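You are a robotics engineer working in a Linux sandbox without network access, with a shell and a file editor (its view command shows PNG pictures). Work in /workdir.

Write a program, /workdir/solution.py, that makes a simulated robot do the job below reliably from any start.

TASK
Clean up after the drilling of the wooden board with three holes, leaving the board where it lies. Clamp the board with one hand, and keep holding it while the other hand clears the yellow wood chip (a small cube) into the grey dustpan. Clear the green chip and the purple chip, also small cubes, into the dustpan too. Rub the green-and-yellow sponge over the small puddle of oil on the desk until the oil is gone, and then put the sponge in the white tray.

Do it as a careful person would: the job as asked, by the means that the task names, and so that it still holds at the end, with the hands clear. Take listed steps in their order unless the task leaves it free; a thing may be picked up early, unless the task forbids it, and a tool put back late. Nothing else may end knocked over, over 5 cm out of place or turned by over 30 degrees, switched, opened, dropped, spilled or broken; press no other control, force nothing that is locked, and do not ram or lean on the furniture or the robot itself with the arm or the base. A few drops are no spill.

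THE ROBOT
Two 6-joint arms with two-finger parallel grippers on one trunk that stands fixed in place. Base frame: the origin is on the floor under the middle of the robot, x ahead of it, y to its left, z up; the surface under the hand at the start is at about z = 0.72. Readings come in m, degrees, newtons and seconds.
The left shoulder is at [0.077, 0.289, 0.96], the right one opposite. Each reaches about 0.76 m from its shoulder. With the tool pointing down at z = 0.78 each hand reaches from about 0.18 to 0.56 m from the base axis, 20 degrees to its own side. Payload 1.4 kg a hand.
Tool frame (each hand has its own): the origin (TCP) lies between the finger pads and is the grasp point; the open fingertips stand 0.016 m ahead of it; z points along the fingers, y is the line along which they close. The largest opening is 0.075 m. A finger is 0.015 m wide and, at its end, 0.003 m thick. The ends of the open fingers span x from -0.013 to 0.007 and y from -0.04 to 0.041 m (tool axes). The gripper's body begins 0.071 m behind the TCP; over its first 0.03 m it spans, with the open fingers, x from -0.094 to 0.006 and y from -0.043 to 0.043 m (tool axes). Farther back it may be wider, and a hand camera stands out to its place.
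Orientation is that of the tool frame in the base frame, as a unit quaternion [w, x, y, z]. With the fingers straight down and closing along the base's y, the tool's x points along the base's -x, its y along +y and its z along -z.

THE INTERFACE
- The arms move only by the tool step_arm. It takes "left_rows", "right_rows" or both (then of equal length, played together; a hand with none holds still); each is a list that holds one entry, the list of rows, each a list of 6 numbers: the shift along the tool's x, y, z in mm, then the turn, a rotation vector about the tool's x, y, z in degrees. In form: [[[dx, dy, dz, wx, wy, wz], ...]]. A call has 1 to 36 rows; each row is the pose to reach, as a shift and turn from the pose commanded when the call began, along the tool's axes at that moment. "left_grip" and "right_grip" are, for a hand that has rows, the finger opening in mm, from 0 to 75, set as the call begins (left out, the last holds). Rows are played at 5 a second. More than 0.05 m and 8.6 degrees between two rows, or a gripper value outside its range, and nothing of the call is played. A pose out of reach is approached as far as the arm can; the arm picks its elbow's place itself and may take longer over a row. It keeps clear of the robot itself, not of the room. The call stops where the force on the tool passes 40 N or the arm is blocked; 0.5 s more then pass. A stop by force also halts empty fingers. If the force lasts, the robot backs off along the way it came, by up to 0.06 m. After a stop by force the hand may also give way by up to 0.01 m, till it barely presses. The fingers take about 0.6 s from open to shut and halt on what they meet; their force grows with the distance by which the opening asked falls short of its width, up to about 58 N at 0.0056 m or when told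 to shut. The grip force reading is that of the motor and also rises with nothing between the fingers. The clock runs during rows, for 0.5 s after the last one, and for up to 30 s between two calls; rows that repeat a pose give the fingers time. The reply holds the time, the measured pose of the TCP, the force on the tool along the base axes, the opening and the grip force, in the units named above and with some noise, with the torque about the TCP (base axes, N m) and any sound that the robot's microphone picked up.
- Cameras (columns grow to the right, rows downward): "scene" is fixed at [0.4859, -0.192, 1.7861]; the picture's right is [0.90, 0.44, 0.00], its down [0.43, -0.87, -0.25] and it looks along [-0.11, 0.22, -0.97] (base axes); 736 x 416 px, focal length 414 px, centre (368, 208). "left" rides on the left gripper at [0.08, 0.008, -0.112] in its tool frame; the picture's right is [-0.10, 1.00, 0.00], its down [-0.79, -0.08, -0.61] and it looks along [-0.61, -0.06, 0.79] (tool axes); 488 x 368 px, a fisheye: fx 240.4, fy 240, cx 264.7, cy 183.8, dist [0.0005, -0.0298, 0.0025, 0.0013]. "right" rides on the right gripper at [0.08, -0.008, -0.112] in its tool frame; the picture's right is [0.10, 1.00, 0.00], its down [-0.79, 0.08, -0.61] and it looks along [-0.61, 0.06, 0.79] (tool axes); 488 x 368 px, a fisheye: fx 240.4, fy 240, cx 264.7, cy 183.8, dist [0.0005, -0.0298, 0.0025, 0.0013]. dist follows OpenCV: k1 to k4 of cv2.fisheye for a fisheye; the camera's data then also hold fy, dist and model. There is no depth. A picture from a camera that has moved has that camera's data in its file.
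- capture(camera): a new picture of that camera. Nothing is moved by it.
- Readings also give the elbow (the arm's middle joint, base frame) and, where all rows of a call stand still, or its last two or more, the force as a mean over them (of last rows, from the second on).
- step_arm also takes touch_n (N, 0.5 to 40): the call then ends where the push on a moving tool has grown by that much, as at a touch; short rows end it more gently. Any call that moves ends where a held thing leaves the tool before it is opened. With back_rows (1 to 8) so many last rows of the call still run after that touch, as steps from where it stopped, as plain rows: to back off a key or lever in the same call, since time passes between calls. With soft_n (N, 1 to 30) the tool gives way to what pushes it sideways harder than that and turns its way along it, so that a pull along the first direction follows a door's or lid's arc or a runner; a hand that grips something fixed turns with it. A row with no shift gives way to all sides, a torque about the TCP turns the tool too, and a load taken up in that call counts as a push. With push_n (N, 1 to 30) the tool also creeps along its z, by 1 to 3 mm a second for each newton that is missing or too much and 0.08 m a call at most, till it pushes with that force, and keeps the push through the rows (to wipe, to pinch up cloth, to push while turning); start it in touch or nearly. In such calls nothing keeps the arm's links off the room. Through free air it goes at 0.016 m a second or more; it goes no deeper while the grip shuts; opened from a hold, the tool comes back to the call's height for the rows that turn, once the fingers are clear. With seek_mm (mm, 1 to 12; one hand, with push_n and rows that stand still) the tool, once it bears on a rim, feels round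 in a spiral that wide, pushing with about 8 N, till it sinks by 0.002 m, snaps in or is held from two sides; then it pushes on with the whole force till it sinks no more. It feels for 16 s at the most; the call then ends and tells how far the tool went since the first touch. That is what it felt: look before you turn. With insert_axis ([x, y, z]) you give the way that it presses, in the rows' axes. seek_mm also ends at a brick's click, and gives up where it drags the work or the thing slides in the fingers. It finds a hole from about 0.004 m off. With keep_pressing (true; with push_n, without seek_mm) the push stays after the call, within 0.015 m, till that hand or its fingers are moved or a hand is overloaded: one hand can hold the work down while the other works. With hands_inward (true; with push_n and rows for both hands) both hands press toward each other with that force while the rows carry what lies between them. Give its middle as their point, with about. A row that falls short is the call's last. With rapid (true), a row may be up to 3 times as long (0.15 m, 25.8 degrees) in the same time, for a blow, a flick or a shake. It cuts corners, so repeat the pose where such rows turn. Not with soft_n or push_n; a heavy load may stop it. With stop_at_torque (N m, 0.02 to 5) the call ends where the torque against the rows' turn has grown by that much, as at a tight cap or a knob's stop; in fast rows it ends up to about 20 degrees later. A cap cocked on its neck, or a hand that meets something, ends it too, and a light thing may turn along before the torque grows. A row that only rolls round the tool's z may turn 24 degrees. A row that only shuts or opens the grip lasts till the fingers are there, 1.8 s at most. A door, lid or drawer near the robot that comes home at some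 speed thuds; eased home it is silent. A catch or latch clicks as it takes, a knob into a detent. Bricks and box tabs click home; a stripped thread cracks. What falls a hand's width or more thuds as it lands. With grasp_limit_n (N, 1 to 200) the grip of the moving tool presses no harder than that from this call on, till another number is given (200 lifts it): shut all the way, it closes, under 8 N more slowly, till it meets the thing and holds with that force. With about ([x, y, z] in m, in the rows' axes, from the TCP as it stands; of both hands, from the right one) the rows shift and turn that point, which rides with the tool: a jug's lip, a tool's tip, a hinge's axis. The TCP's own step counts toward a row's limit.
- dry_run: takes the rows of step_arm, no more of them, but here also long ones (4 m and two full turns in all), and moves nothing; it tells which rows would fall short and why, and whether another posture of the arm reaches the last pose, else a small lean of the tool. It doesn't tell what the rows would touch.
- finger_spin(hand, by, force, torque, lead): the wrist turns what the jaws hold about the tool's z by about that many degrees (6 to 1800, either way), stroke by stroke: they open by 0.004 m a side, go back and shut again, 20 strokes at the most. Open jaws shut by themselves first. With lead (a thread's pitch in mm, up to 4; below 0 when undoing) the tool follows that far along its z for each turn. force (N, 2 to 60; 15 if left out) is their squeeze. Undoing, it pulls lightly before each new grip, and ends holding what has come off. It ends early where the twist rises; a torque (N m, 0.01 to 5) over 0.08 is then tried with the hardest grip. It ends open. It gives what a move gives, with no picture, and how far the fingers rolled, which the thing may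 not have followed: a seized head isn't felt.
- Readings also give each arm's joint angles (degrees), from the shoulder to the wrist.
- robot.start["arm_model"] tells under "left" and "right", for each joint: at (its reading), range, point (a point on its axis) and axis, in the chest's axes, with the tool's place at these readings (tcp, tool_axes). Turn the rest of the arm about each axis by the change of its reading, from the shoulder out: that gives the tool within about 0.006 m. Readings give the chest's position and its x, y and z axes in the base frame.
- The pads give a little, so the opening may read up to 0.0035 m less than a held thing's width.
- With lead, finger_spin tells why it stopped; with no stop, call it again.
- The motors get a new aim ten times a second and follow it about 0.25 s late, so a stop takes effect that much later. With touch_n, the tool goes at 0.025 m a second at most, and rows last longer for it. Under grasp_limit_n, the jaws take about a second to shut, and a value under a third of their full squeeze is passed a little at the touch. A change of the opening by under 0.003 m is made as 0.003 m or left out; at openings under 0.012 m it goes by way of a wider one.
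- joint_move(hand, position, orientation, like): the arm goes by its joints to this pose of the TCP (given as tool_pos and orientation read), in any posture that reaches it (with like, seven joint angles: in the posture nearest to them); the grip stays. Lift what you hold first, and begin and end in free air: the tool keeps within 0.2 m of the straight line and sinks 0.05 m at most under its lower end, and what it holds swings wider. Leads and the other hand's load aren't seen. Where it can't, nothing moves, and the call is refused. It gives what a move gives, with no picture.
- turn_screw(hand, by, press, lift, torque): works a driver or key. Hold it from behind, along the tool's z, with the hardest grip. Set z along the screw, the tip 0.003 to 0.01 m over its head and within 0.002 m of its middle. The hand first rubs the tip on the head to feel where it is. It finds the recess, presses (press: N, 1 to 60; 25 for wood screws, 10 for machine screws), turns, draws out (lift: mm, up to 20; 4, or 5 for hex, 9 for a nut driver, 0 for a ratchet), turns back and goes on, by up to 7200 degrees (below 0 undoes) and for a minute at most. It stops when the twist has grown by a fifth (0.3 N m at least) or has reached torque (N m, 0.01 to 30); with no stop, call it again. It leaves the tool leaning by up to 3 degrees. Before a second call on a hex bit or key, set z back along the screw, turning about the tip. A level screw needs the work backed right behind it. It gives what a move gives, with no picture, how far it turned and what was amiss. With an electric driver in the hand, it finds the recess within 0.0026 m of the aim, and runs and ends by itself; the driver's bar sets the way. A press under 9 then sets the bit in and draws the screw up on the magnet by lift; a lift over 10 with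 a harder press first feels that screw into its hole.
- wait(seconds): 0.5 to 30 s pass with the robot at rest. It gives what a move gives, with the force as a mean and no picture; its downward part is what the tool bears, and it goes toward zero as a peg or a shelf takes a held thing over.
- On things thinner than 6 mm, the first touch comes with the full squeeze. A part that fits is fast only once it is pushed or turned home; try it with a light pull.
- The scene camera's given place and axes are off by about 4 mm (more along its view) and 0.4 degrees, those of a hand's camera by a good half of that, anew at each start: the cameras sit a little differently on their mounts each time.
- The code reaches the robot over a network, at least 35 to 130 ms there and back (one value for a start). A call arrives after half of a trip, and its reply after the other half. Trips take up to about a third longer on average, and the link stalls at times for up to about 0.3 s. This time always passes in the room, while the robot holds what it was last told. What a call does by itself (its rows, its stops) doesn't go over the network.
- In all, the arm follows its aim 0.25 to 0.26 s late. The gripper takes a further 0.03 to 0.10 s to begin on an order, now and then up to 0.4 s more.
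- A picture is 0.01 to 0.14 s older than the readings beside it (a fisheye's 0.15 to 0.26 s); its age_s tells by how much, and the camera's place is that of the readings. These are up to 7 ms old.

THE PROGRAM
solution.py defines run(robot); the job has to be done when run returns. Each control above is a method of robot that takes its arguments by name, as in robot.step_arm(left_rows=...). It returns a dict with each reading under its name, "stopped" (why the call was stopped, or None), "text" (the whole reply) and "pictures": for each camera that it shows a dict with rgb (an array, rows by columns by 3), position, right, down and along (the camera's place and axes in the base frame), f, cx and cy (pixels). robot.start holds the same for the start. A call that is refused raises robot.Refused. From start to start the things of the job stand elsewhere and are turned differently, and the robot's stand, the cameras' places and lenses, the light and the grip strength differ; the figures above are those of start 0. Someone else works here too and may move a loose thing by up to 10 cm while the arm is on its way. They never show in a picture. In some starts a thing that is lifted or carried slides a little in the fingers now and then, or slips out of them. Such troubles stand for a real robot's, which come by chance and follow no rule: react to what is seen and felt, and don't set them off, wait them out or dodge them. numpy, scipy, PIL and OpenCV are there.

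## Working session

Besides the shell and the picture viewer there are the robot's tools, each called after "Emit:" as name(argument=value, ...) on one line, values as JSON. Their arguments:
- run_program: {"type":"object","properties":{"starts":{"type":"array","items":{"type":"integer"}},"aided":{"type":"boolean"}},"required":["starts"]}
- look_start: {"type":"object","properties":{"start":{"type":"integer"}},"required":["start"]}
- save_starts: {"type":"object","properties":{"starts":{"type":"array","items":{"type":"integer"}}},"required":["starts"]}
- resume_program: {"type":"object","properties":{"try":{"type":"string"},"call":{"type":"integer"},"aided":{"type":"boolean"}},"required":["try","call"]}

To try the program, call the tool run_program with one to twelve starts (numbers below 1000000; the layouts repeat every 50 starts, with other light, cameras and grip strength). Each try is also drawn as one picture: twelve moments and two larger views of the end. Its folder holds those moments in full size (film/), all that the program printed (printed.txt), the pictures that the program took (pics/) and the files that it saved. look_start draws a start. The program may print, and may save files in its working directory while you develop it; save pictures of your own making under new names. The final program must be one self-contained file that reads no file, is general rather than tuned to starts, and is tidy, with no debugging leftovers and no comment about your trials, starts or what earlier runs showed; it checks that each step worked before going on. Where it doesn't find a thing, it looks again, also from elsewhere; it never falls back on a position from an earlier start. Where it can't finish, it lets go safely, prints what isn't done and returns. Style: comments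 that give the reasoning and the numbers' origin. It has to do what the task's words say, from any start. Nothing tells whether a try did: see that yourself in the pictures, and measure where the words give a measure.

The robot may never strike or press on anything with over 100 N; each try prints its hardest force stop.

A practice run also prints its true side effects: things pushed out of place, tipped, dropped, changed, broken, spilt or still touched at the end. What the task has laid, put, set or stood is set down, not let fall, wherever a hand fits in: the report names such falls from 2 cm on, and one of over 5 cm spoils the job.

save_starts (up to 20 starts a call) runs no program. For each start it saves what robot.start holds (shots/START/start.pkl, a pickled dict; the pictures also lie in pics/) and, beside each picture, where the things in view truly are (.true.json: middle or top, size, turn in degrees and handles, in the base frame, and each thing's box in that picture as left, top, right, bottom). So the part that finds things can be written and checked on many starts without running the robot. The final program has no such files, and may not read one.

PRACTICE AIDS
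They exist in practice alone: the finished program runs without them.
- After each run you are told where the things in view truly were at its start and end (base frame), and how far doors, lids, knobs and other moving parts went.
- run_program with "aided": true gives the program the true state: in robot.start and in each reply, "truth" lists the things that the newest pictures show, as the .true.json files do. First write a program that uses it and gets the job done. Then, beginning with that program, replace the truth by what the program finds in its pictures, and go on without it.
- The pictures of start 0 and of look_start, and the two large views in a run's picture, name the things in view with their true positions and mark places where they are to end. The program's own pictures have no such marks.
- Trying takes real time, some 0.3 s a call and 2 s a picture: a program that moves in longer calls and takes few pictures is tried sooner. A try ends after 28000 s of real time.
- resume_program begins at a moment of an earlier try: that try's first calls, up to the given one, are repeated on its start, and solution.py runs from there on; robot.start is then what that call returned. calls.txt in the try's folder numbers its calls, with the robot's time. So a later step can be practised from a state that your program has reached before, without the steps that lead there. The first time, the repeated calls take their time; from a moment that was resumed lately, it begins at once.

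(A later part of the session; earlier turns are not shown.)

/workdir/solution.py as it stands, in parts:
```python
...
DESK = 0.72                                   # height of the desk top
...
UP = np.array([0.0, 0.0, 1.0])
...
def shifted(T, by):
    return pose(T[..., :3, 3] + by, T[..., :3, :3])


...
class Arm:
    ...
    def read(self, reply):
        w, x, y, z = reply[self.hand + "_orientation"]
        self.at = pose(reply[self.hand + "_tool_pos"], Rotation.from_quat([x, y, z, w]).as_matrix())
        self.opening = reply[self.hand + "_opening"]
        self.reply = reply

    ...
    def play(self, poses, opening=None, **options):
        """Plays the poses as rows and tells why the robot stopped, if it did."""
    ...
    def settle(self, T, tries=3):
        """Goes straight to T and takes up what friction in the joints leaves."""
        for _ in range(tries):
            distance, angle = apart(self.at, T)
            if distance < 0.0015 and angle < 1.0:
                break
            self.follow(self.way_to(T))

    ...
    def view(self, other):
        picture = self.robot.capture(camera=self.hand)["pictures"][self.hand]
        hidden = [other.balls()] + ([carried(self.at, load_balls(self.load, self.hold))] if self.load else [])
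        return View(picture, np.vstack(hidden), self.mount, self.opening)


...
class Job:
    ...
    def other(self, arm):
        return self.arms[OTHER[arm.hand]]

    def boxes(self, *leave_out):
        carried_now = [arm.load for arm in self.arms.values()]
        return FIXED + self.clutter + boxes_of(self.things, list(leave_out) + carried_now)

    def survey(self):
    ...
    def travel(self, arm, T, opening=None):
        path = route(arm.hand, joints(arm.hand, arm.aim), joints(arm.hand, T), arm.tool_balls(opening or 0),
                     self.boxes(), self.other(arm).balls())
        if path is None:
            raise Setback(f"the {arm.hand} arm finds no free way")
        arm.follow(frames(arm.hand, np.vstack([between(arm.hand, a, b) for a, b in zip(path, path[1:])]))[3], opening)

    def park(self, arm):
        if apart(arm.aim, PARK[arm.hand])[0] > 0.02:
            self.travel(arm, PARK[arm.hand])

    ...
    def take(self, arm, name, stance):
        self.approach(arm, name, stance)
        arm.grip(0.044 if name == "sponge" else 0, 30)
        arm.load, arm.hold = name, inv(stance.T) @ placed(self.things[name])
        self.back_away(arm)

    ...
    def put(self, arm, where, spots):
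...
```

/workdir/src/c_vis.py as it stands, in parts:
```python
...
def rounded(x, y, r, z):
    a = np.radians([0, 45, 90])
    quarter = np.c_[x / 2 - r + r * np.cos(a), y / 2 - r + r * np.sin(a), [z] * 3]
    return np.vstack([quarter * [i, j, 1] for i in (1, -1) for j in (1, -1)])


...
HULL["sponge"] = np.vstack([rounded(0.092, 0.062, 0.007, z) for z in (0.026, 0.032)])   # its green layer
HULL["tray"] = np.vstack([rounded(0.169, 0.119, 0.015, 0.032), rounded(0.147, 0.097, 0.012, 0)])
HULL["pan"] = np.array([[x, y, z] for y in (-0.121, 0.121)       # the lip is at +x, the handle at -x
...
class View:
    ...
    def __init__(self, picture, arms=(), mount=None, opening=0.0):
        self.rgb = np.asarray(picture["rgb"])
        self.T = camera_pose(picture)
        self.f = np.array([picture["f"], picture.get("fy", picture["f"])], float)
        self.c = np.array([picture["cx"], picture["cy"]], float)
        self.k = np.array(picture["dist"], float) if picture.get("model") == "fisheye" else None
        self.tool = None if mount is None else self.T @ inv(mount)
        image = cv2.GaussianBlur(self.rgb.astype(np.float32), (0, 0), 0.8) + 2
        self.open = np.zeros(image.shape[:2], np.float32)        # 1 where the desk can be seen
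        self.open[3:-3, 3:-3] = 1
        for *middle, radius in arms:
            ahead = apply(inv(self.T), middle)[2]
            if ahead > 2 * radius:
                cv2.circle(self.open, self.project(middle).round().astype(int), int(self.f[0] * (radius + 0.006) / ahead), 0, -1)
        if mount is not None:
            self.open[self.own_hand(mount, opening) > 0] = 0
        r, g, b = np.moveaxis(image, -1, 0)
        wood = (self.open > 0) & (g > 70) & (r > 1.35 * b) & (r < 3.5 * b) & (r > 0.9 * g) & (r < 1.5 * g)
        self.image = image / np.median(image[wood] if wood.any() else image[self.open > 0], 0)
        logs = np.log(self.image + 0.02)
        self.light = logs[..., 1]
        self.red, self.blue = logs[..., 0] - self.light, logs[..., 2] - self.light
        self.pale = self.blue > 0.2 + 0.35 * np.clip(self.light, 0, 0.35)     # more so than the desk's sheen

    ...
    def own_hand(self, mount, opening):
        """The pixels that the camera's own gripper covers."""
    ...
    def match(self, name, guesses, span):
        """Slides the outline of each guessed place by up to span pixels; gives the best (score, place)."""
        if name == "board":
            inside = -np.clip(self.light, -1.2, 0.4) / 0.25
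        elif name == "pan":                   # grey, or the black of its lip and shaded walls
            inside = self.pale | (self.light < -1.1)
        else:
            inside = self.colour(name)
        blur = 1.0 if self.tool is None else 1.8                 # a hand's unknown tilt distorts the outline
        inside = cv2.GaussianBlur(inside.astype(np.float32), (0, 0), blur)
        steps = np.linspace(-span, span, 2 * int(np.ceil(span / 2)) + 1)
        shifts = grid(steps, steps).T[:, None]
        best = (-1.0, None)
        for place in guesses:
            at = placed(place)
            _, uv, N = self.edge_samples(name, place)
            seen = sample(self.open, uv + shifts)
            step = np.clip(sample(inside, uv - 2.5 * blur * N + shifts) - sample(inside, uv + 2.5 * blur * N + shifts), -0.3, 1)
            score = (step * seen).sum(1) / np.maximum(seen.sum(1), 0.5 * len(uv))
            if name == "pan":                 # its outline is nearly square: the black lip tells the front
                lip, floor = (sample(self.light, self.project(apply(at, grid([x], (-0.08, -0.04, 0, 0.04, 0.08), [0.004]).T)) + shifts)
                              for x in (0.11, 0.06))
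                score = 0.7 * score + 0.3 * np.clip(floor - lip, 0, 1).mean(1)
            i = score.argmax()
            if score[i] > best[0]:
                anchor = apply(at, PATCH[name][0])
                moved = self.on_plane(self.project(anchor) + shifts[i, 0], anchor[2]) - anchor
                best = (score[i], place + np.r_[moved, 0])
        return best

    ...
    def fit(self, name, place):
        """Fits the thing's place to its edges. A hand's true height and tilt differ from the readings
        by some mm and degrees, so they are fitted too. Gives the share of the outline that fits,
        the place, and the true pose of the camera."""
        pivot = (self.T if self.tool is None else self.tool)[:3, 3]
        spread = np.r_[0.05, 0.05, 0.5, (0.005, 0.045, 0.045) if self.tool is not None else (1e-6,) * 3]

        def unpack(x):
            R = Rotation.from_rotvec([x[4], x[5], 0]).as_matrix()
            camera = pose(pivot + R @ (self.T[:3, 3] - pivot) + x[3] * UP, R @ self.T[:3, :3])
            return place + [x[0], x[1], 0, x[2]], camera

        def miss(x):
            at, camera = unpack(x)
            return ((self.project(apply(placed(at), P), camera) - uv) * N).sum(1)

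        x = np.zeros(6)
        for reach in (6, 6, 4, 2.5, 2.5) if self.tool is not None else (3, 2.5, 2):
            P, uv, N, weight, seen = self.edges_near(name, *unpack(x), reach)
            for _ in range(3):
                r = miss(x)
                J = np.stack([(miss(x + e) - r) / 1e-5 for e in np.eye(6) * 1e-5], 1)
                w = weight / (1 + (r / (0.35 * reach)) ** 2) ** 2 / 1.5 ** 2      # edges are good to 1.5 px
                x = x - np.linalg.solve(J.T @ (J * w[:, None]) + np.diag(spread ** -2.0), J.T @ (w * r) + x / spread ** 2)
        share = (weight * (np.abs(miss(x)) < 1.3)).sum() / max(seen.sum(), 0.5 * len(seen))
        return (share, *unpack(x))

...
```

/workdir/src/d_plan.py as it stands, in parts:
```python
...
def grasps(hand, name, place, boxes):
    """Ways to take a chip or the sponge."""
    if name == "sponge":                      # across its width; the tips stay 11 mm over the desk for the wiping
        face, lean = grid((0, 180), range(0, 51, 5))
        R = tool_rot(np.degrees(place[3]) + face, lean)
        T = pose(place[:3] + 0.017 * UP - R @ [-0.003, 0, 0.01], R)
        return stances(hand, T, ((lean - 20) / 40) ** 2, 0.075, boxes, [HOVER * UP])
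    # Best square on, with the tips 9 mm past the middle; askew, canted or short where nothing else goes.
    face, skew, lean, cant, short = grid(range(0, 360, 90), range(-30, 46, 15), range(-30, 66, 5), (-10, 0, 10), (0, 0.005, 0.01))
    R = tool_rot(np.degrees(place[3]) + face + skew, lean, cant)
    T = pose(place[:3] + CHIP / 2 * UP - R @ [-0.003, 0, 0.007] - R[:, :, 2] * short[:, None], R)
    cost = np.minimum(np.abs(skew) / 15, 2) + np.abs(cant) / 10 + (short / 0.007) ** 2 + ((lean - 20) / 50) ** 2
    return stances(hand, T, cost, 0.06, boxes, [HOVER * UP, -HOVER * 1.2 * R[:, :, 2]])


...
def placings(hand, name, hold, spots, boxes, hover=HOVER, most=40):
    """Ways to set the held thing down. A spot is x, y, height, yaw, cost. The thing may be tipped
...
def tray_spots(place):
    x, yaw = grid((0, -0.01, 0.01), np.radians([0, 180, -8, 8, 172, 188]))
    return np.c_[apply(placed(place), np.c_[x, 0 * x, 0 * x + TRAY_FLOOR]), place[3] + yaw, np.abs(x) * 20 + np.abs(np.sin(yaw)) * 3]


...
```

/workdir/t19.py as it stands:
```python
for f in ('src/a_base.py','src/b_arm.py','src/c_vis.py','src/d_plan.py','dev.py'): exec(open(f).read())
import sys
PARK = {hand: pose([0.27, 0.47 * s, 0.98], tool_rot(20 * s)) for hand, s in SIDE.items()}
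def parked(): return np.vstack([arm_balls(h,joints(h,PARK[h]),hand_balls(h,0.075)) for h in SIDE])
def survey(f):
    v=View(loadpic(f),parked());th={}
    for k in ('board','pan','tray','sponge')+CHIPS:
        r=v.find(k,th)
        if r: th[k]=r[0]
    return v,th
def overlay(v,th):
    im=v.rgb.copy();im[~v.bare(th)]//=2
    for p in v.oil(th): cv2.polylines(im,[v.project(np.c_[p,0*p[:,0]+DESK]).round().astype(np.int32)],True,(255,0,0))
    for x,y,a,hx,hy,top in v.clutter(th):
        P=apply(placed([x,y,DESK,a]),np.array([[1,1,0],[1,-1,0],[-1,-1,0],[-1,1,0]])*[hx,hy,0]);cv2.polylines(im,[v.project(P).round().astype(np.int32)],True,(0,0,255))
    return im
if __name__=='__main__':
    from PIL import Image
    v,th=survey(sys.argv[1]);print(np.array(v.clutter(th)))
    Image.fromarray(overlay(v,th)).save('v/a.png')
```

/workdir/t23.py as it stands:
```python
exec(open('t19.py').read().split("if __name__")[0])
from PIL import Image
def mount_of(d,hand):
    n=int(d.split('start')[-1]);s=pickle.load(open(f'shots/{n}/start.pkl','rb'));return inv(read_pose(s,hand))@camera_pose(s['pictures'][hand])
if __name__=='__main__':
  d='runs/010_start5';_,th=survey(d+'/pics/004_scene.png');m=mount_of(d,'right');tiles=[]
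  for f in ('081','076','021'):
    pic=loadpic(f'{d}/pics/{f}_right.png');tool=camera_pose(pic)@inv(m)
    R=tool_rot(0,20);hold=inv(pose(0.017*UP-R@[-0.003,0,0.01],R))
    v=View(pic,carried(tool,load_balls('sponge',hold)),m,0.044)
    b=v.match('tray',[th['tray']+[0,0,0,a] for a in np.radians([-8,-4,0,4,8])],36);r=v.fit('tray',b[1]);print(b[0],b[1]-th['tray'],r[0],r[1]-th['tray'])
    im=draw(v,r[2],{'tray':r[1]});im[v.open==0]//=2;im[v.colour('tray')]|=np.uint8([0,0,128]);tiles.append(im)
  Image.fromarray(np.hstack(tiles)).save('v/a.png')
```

View /workdir/v/a.png

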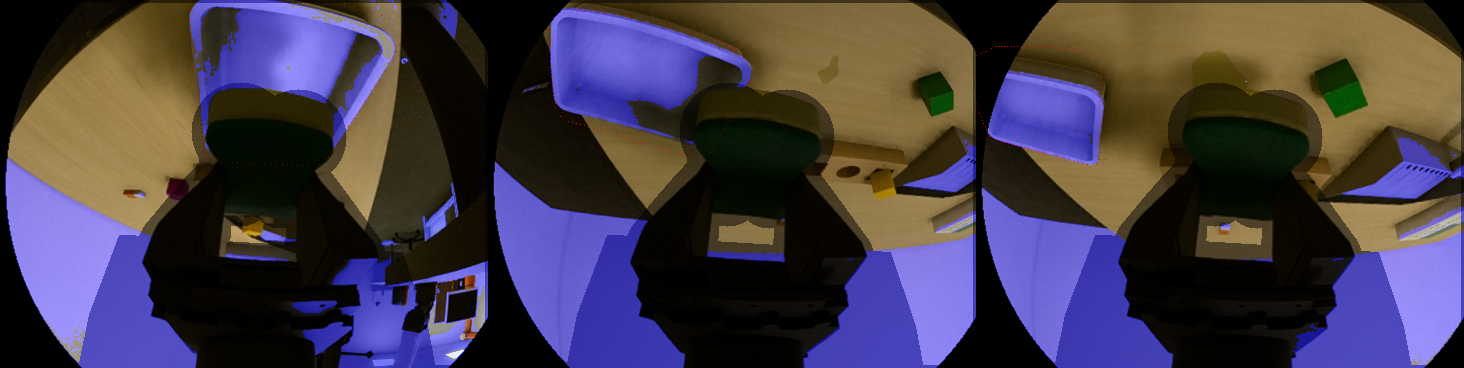

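```bash
cd /workdir && python3 - <<'EOF'
s=open('src/c_vis.py').read()
s=s.replace('''HULL["tray"] = np.vstack([rounded(0.169, 0.119, 0.015, 0.032), rounded(0.147, 0.097, 0.012, 0)])''','''HULL["tray"] = rounded(0.169, 0.119, 0.015, 0.032)               # its rim; the walls mirror the wood''')
s=s.replace('''            self.open[self.own_hand(mount, opening) > 0] = 0
''','''            self.open[self.own_hand(mount, opening) > 0] = 0
            v, u = np.indices(self.open.shape)
            self.open[np.hypot(u - self.c[0], v - self.c[1]) > 1.04 * self.f[0]] = 0      # beyond the lens's circle
''')
s=s.replace("for reach in (6, 6, 4, 2.5, 2.5) if self.tool is not None else (3, 2.5, 2):","for reach in (10, 8, 6, 4, 2.5, 2.5) if self.tool is not None else (3, 2.5, 2):")
s=s.replace("np.maximum(seen.sum(1), 0.5 * len(uv))","np.maximum(seen.sum(1), 0.4 * len(uv))").replace("max(seen.sum(), 0.5 * len(seen))","max(seen.sum(), 0.4 * len(seen))")
open('src/c_vis.py','w').write(s)
EOF
python3 t23.py
cat > exp5.py <<'EOF'

def run(robot):
    job = Job(robot); self = job
    for arm in self.arms.values():
        self.park(arm)
    self.survey()
    arm = self.arms["right"]
    oil = self.scene.oil(self.things)[0]
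    middle = (oil.min(0) + oil.max(0)) / 2
    print("oil", middle, oil.max(0) - oil.min(0))
    G = grasps("right", "sponge", self.things["sponge"], self.boxes("sponge"))
    self.take(arm, "sponge", G[0])
    spots = [[*middle, DESK, yaw, 0] for yaw in np.radians(range(0, 360, 15))]
    S = placings("right", "sponge", arm.hold, spots, self.boxes())[0]
    self.travel(arm, shifted(S.T, S.way))
    for k, mode in enumerate(("plain", "push")):
        arm.settle(shifted(S.T, 0.008 * UP), 2)
        down = (arm.aim[:3, :3].T @ -UP).tolist()
        arm.play([arm.aim] * 8, push_n=2, insert_axis=down)
        print((arm.at - S.T)[:3, 3] * 1000)
        arm.aim = arm.at
        R = (S.T @ arm.hold)[:3, :3]
        a = np.arange(1, 37) * np.pi / 6
        base = arm.aim
        P = [shifted(base, R @ [0.012 * np.sin(t), 0.025 * np.cos(t) * min(1, t / 2), 0]) for t in a]
        for i in range(0, 36, 6):
            arm.play(P[i:i + 6], **(dict(push_n=2, insert_axis=down) if mode == "push" else {}))
        arm.view(self.other(arm))
        arm.settle(shifted(S.T, S.way), 1)
        arm.settle(shifted(S.T, S.way + R @ [0, -0.1 * np.sign(R[1, 1]), 0.02]), 1)
        arm.aim = arm.at
        v = arm.view(self.other(arm))
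        print("oil", [(round(cv2.contourArea(p) * 1e6), p.mean(0)) for p in v.oil(self.things)])
        arm.settle(shifted(S.T, S.way), 1)
    self.put(arm, "tray", tray_spots(self.things["tray"]))
    self.park(arm)
    self.survey()
EOF
sed -i 's/place\[:3\] + 0.017 \* UP - R/place[:3] + 0.019 * UP - R/' src/d_plan.py
cat src/*.py exp5.py > solution.py
```

```text
0.81526273 [-0.012 -0.007  0.    -0.14 ] 0.7222222222222222 [-0.011 -0.001  0.    -0.082]
0.7337494 [-0.017 -0.009  0.     0.   ] 0.7916666666666666 [-0.004 -0.015  0.    -0.015]
0.9103528 [-0.016 -0.019  0.     0.   ] 1.0 [-0.006 -0.013  0.    -0.042]
```

Emit:
run_program(starts=[5])

```text
start 5: the program ran to its end; ended at 95 s after 54 calls; force stops 0; side effects: none; picture: runs/011_start5/film.png
truly, at the start (base frame, m): fitting board middle [0.48, -0.04, 0.733], turned 180.0 degrees; yellow block middle [0.48, 0.03, 0.761], turned -135.0 degrees; dustpan top [0.462, 0.221, 0.725], turned -3.0 degrees; green block middle [0.328, 0.015, 0.735], turned 45.0 degrees; purple block middle [0.581, -0.089, 0.735], turned 159.0 degrees; sponge middle [0.534, -0.305, 0.736]; tray top [0.354, -0.264, 0.724], turned -115.0 degrees; sorting tray middle [0.354, -0.264, 0.736], turned -115.0 degrees; dustpan middle [0.424, 0.223, 0.752], turned -3.0 degrees
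truly, at the end (base frame, m): fitting board middle [0.48, -0.04, 0.733], turned 180.0 degrees; yellow block middle [0.48, 0.03, 0.761], turned -135.0 degrees; dustpan top [0.462, 0.221, 0.725], turned -3.0 degrees; green block middle [0.328, 0.015, 0.735], turned 45.0 degrees; purple block middle [0.581, -0.089, 0.735], turned 159.0 degrees; sponge middle [0.34, -0.271, 0.74]; tray top [0.35, -0.263, 0.724], turned -116.0 degrees; USB cable middle [0.311, 0.66, 0.722]; sorting tray middle [0.35, -0.263, 0.736], turned -116.0 degrees; dustpan middle [0.424, 0.223, 0.752], turned -3.0 degrees; ream of paper middle [0.62, 0.57, 0.746], turned 170.0 degrees
truly, parts that move: top black filing cabinet drawer slides from 0 (shut) to 415 (open) mm: 0 at the start, 0 to 0 on the way, 0 at the end; pedestal top drawer slides from 0 (shut) to 400 (open) mm: 0 at the start, 0 to 0 on the way, 0 at the end
82276946450293, 0.009151608104984232, 0.9373653080583385]} 
  64.6 r n6 at [ 0.354 -0.085  0.73 ] e [ 7.2 18.2 -8.5] 3.5 F [1. 5. 3.] o 44.5 g 6.2 {'push_n': 2, 'insert_axis': [0.3482276946450293, 0.009151608104984232, 0.9373653080583385]} 
  66.4 r n6 at [ 0.35  -0.075  0.731] e [  2.9 -21.7  -8. ] 5.0 F [-5. -8. 10.] o 44.5 g 6.4 {'push_n': 2, 'insert_axis': [0.3482276946450293, 0.009151608104984232, 0.9373653080583385]} 
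  68.2 r n6 at [ 0.355 -0.084  0.73 ] e [ 7.7 19.5 -8.5] 3.8 F [2. 4. 2.] o 44.5 g 6.8 {'push_n': 2, 'insert_axis': [0.3482276946450293, 0.009151608104984232, 0.9373653080583385]} 
  70.0 r n6 at [ 0.351 -0.075  0.731] e [  3.6 -21.3  -7.8] 4.9 F [-4. -8.  9.] o 44.5 g 6.5 {'push_n': 2, 'insert_axis': [0.3482276946450293, 0.009151608104984232, 0.9373653080583385]} 
  72.2 r n7 at [ 0.34  -0.059  0.782] e [ -2.2  -1.  -23.2] 0.8 F [ 4.  4. -3.] o 44.5 g 6.5  
  75.2 r n12 at [ 0.346 -0.178  0.82 ] e [ -2.7   0.3 -20.6] 0.7 F [ 3.  2. -1.] o 44.5 g 6.4  
oil [(3, array([ 0.2822171, -0.2604349], dtype=float32))]
  78.2 r n10 at [ 0.345 -0.083  0.801] e [-1.5 -3.3  3.8] 0.5 F [-3. -4.  1.] o 44.5 g 6.3  
put 1.3703821862389316
  81.6 r n14 at [ 0.355 -0.268  0.826] e [ 1.4 -0.7  5.1] 0.5 F [0. 0. 1.] o 44.5 g 6.7  
sight tray [-21.7 -12.6   0.   -2.6] dz 5.8 tilt [ 1.2  0.7 -0. ] [0.77 0.69]
  83.2 r n4 at [ 0.331 -0.28   0.811] e [ 0.7 -0.4  0.7] 0.8 F [ 6.  0. -1.] o 44.5 g 6.6  
  85.0 r n6 at [ 0.333 -0.282  0.757] e [ 2.3 -1.6  4.2] 0.5 F [1. 1. 2.] o 44.5 g 6.6  
  86.1 r n2 at [ 0.331 -0.282  0.753] e [ 2.3 -3.2  3.9] 0.2 F [3. 1. 1.] o 44.5 g 6.1  
  87.8 r n4 at [ 0.332 -0.28   0.743] e [ 3.2 -2.8  5.4] 0.5 F [ 3. -0. -1.] o 44.5 g 6.5 {'touch_n': 4} stopped in row 4 (right hand): the force on the tool changed by as much as was asked; the commanded pose now lies on the row's line, as far along as the tool got
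set at [ 0.9  0.4 -2.5]
  88.8 r n1 at [ 0.33  -0.28   0.743] e [-2.   0.2 -0.2] 0.6 F [ 0.  0. -0.] o 68.3 g 0.0 {'grasp_limit_n': 200, 'right_grip': 68.0} 
  91.2 r n9 at [ 0.325 -0.281  0.813] e [-5.9 -0.6 -2.2] 1.1 F [ 0. -0. -3.] o 68.3 g 0.0  
  95.0 r n16 at [ 0.27  -0.467  0.981] e [0.4 2.6 0.8] 0.6 F [-3.  2. -2.] o 68.3 g 0.0  
survey {'board': [0.479, -0.037, 0.72, 180.605], 'pan': [0.458, 0.222, 0.72, 357.285], 'tray': [0.352, -0.261, 0.72, 65.046], 'sponge': [0.342, -0.27, 0.724, 66.174], 'yellow': [0.478, 0.033, 0.746, 46.713], 'green': [0.326, 0.016, 0.72, 45.865], 'purple': [0.581, -0.086, 0.72, 70.975]} set()
```

```bash
cd /workdir && ls && wc -l src/*.py && cat src/a_base.py src/b_arm.py
```

```text
build.sh
dev.py
exp1.py
exp2.py
exp3.py
exp4.py
exp5.py
kin0.py
mont.py
old
pics
runs
shots
solution.py
src
start0
t1.py
t10.py
t11.py
t12.py
t13.py
t14.py
t15.py
t16.py
t17.py
t18.py
t19.py
t2.py
t20.py
t21.py
t22.py
t23.py
t3.py
t4.py
t5.py
t6.py
t7.py
t8.py
t9.py
tab.py
v
   79 src/a_base.py
   91 src/b_arm.py
  359 src/c_vis.py
  248 src/d_plan.py
   71 src/e_act.py
  138 src/f_job.py
   10 src/z_dev.py
  996 total
import collections
import itertools

import cv2
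import numpy as np
from scipy.spatial.transform import Rotation

# ---------------------------------------------------------------- geometry

DESK = 0.72                                   # height of the desk top
SIDE = {"left": 1.0, "right": -1.0}
OTHER = {"left": "right", "right": "left"}
UP = np.array([0.0, 0.0, 1.0])


def turn(axis, angle):
    """Rotation matrices about axis 0, 1 or 2; the angle may be an array."""
    angle = np.asarray(angle, float)
    i, j = (axis + 1) % 3, (axis + 2) % 3
    R = np.zeros(angle.shape + (3, 3))
    R[..., axis, axis] = 1
    R[..., i, i] = R[..., j, j] = np.cos(angle)
    R[..., j, i] = np.sin(angle)
    R[..., i, j] = -np.sin(angle)
    return R


def pose(p, R):
    p = np.asarray(p, float)
    T = np.zeros(np.broadcast_shapes(p.shape[:-1], R.shape[:-2]) + (4, 4))
    T[..., :3, :3], T[..., :3, 3], T[..., 3, 3] = R, p, 1
    return T


def inv(T):
    return pose(-T[:3, :3].T @ T[:3, 3], T[:3, :3].T)


def apply(T, points):
    return np.asarray(points, float) @ T[:3, :3].T + T[:3, 3]


def shifted(T, by):
    return pose(T[..., :3, 3] + by, T[..., :3, :3])


def rotvec(R):
    return Rotation.from_matrix(R).as_rotvec()


def apart(A, B):
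    """Distance (m) and angle (degrees) between two poses."""
    return np.linalg.norm(A[:3, 3] - B[:3, 3]), np.degrees(np.linalg.norm(rotvec(A[:3, :3].T @ B[:3, :3])))


def line(A, B, step=0.01, turn_step=3.0):
    """Poses on the straight way from A to B, without A."""
    distance, angle = apart(A, B)
    n = max(1, int(np.ceil(max(distance / step, angle / turn_step))))
    s = np.arange(1, n + 1)[:, None] / n
    R = A[:3, :3] @ Rotation.from_rotvec(s * rotvec(A[:3, :3].T @ B[:3, :3])).as_matrix()
    return list(pose(A[:3, 3] + s * (B[:3, 3] - A[:3, 3]), R))


def tool_rot(heading, lean=0.0, cant=0.0):
    """Tool orientation (degrees). All zero: fingers down, camera on the robot's side. lean tips
    the fingers towards the heading, which lowers the camera; cant tips the line of closing."""
    heading, lean, cant = np.radians(heading), np.radians(lean), np.radians(cant)
    return turn(2, heading) @ turn(0, cant) @ turn(1, -lean) @ np.diag([-1.0, 1.0, -1.0])


def placed(place):
    """A thing's place is (x, y, height of its foot, yaw in radians)."""
    return pose(place[:3], turn(2, place[3]))


def grid(*axes):
    """All combinations of the given values, one array for each axis."""
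    return np.array(list(itertools.product(*axes)), float).T


# ---------------------------------------------------------------- the arm
# Link lengths (m) and joint ranges as robot.start["arm_model"] gives them. The six angles are:
# swivel, shoulder, elbow, wrist pitch, wrist yaw, roll.

UPPER, FORE, WRIST = 0.264, np.array([0.245, 0, 0.06]), 0.074
HAND = np.array([0.1663, 0, -0.044])          # from the wrist to the TCP
FLANGE = np.array([[0.0, 0, 1], [0, 1, 0], [-1, 0, 0]])
LIMIT = np.radians([[-140, -85, 22, -85, -80, -114], [140, 115, 170, 85, 80, 114]])   # some degrees inside the stops


def foot(hand):
    return np.array([0.06, 0.3 * SIDE[hand], 0.96])


def frames(hand, q):
    """Poses of upper arm, forearm, wrist link and tool."""
    q = np.moveaxis(np.asarray(q, float), -1, 0)
    R1 = turn(2, q[0])
    R2 = R1 @ turn(1, q[1])
    R3 = R2 @ turn(1, q[2] - np.pi / 2)
    R4 = R3 @ turn(1, q[3])
    R6 = R4 @ turn(2, q[4]) @ turn(0, q[5])
    shoulder = foot(hand) + R1 @ [0.02, 0, 0]
    elbow = shoulder + R2 @ [0, 0, UPPER]
    wrist = elbow + R3 @ FORE
    return pose(shoulder, R2), pose(elbow, R3), pose(wrist, R4), pose(wrist + R4 @ [WRIST, 0, 0] + R6 @ HAND, R6 @ FLANGE)


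def joints(hand, T):
    """The angles for a tool pose. Out of reach, the elbow comes out straight, which is out of range."""
    R6 = T[..., :3, :3] @ FLANGE.T
    w = T[..., :3, 3] - R6 @ HAND - foot(hand)
    swivel = np.arctan2(w[..., 1], w[..., 0])
    M = turn(2, -swivel) @ R6
    pitch = np.arctan2(-M[..., 2, 0], M[..., 0, 0])
    r = np.hypot(w[..., 0], w[..., 1]) - 0.02 - WRIST * np.cos(pitch)
    z = w[..., 2] + WRIST * np.sin(pitch)
    fore = np.linalg.norm(FORE)
    bend = np.arccos(np.clip((r * r + z * z - UPPER ** 2 - fore ** 2) / (2 * UPPER * fore), -1, 1))
    shoulder = np.arctan2(r, z) - np.arctan2(fore * np.sin(bend), UPPER + fore * np.cos(bend))
    elbow = bend + np.arctan2(FORE[2], FORE[0])
    return np.stack([swivel, shoulder, elbow, pitch - (shoulder + elbow - np.pi / 2),
                     np.arcsin(np.clip(M[..., 1, 0], -1, 1)), np.arctan2(-M[..., 1, 2], M[..., 1, 1])], -1)


def slack(q):
    """Degrees from the nearest end of a joint's range; below 0 the pose is out of reach."""
    return np.degrees(np.minimum(q - LIMIT[0], LIMIT[1] - q).min(-1))


# The arm's bulk as balls (x, y, z, radius) in the frames above, after the gripper's given
# measures and the arm's outline in the pictures. The first three of a finger are its tip.
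FINGER = np.array([[-0.003, 0.002, 0.009, 0.007], [0, 0.003, -0.003, 0.007], [-0.015, 0.003, -0.003, 0.007]]
                  + [[x, 0.006, -0.018, 0.009] for x in (-0.002, -0.019, -0.035)]
                  + [[x, 0.009, -0.036, 0.012] for x in (-0.005, -0.028, -0.051)]
                  + [[x, 0.012, -0.056, 0.014] for x in (-0.006, -0.032, -0.058, -0.083)])
BODY = ([[x, y, -0.074, 0.017] for x in (-0.009, -0.044, -0.079) for y in (-0.032, 0, 0.032)]
        + [[-0.044, 0, z, 0.033] for z in (-0.1, -0.125, -0.15, -0.175)] + [[-0.085, 0, -0.098, 0.018]]
        + [[x, 0, -0.116, 0.009] for x in (0, 0.02, 0.04, 0.06)])                # the camera's stalk
LINKS = (np.array([[0, 0, z, 0.045] for z in (0, 0.06, 0.12, 0.18)]),
         np.array([[0, 0, 0, 0.055], [0.01, 0, 0.05, 0.05]] + [[x, 0, 0.04, 0.05] for x in (0.06, 0.11, 0.16, 0.205)]),
         np.array([[0, 0, 0, 0.048], [0.04, 0, 0.02, 0.036], [0.074, 0, 0.058, 0.044]]))


def carried(T, balls):
    """Balls given in the frames T, in the base frame."""
    P = balls[:, :3] @ np.swapaxes(T[..., :3, :3], -1, -2) + T[..., None, :3, 3]
    return np.concatenate([P, np.broadcast_to(balls[:, 3:], P.shape[:-1] + (1,))], -1)


def hand_balls(hand, opening):
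    finger = FINGER + [0, opening / 2, 0, 0]
    return np.vstack([finger, finger * [1, -1, 1, 1], BODY, [0.087, 0.008 * SIDE[hand], -0.121, 0.017]])


def arm_balls(hand, q, tool_balls):
    parts = [carried(T, balls) for T, balls in zip(frames(hand, q), LINKS + (tool_balls,))]
    return np.concatenate(parts[::-1], -2)


def gaps(A, B):
    """The free room between each of the n arms A and each of the m arms B, as an n by m array."""
    A, b = A.astype(np.float32), B.astype(np.float32).reshape(-1, 4)
    squares = (b[:, :3] ** 2).sum(1)
    out = np.empty((len(A), len(B)))
    for i, a in enumerate(A):
        d = np.sqrt(np.maximum((a[:, :3] ** 2).sum(1)[:, None] + squares - 2 * a[:, :3] @ b[:, :3].T, 0))
        out[i] = ((d - a[:, 3:]).min(0) - b[:, 3]).reshape(len(B), -1).min(1)
    return out
```

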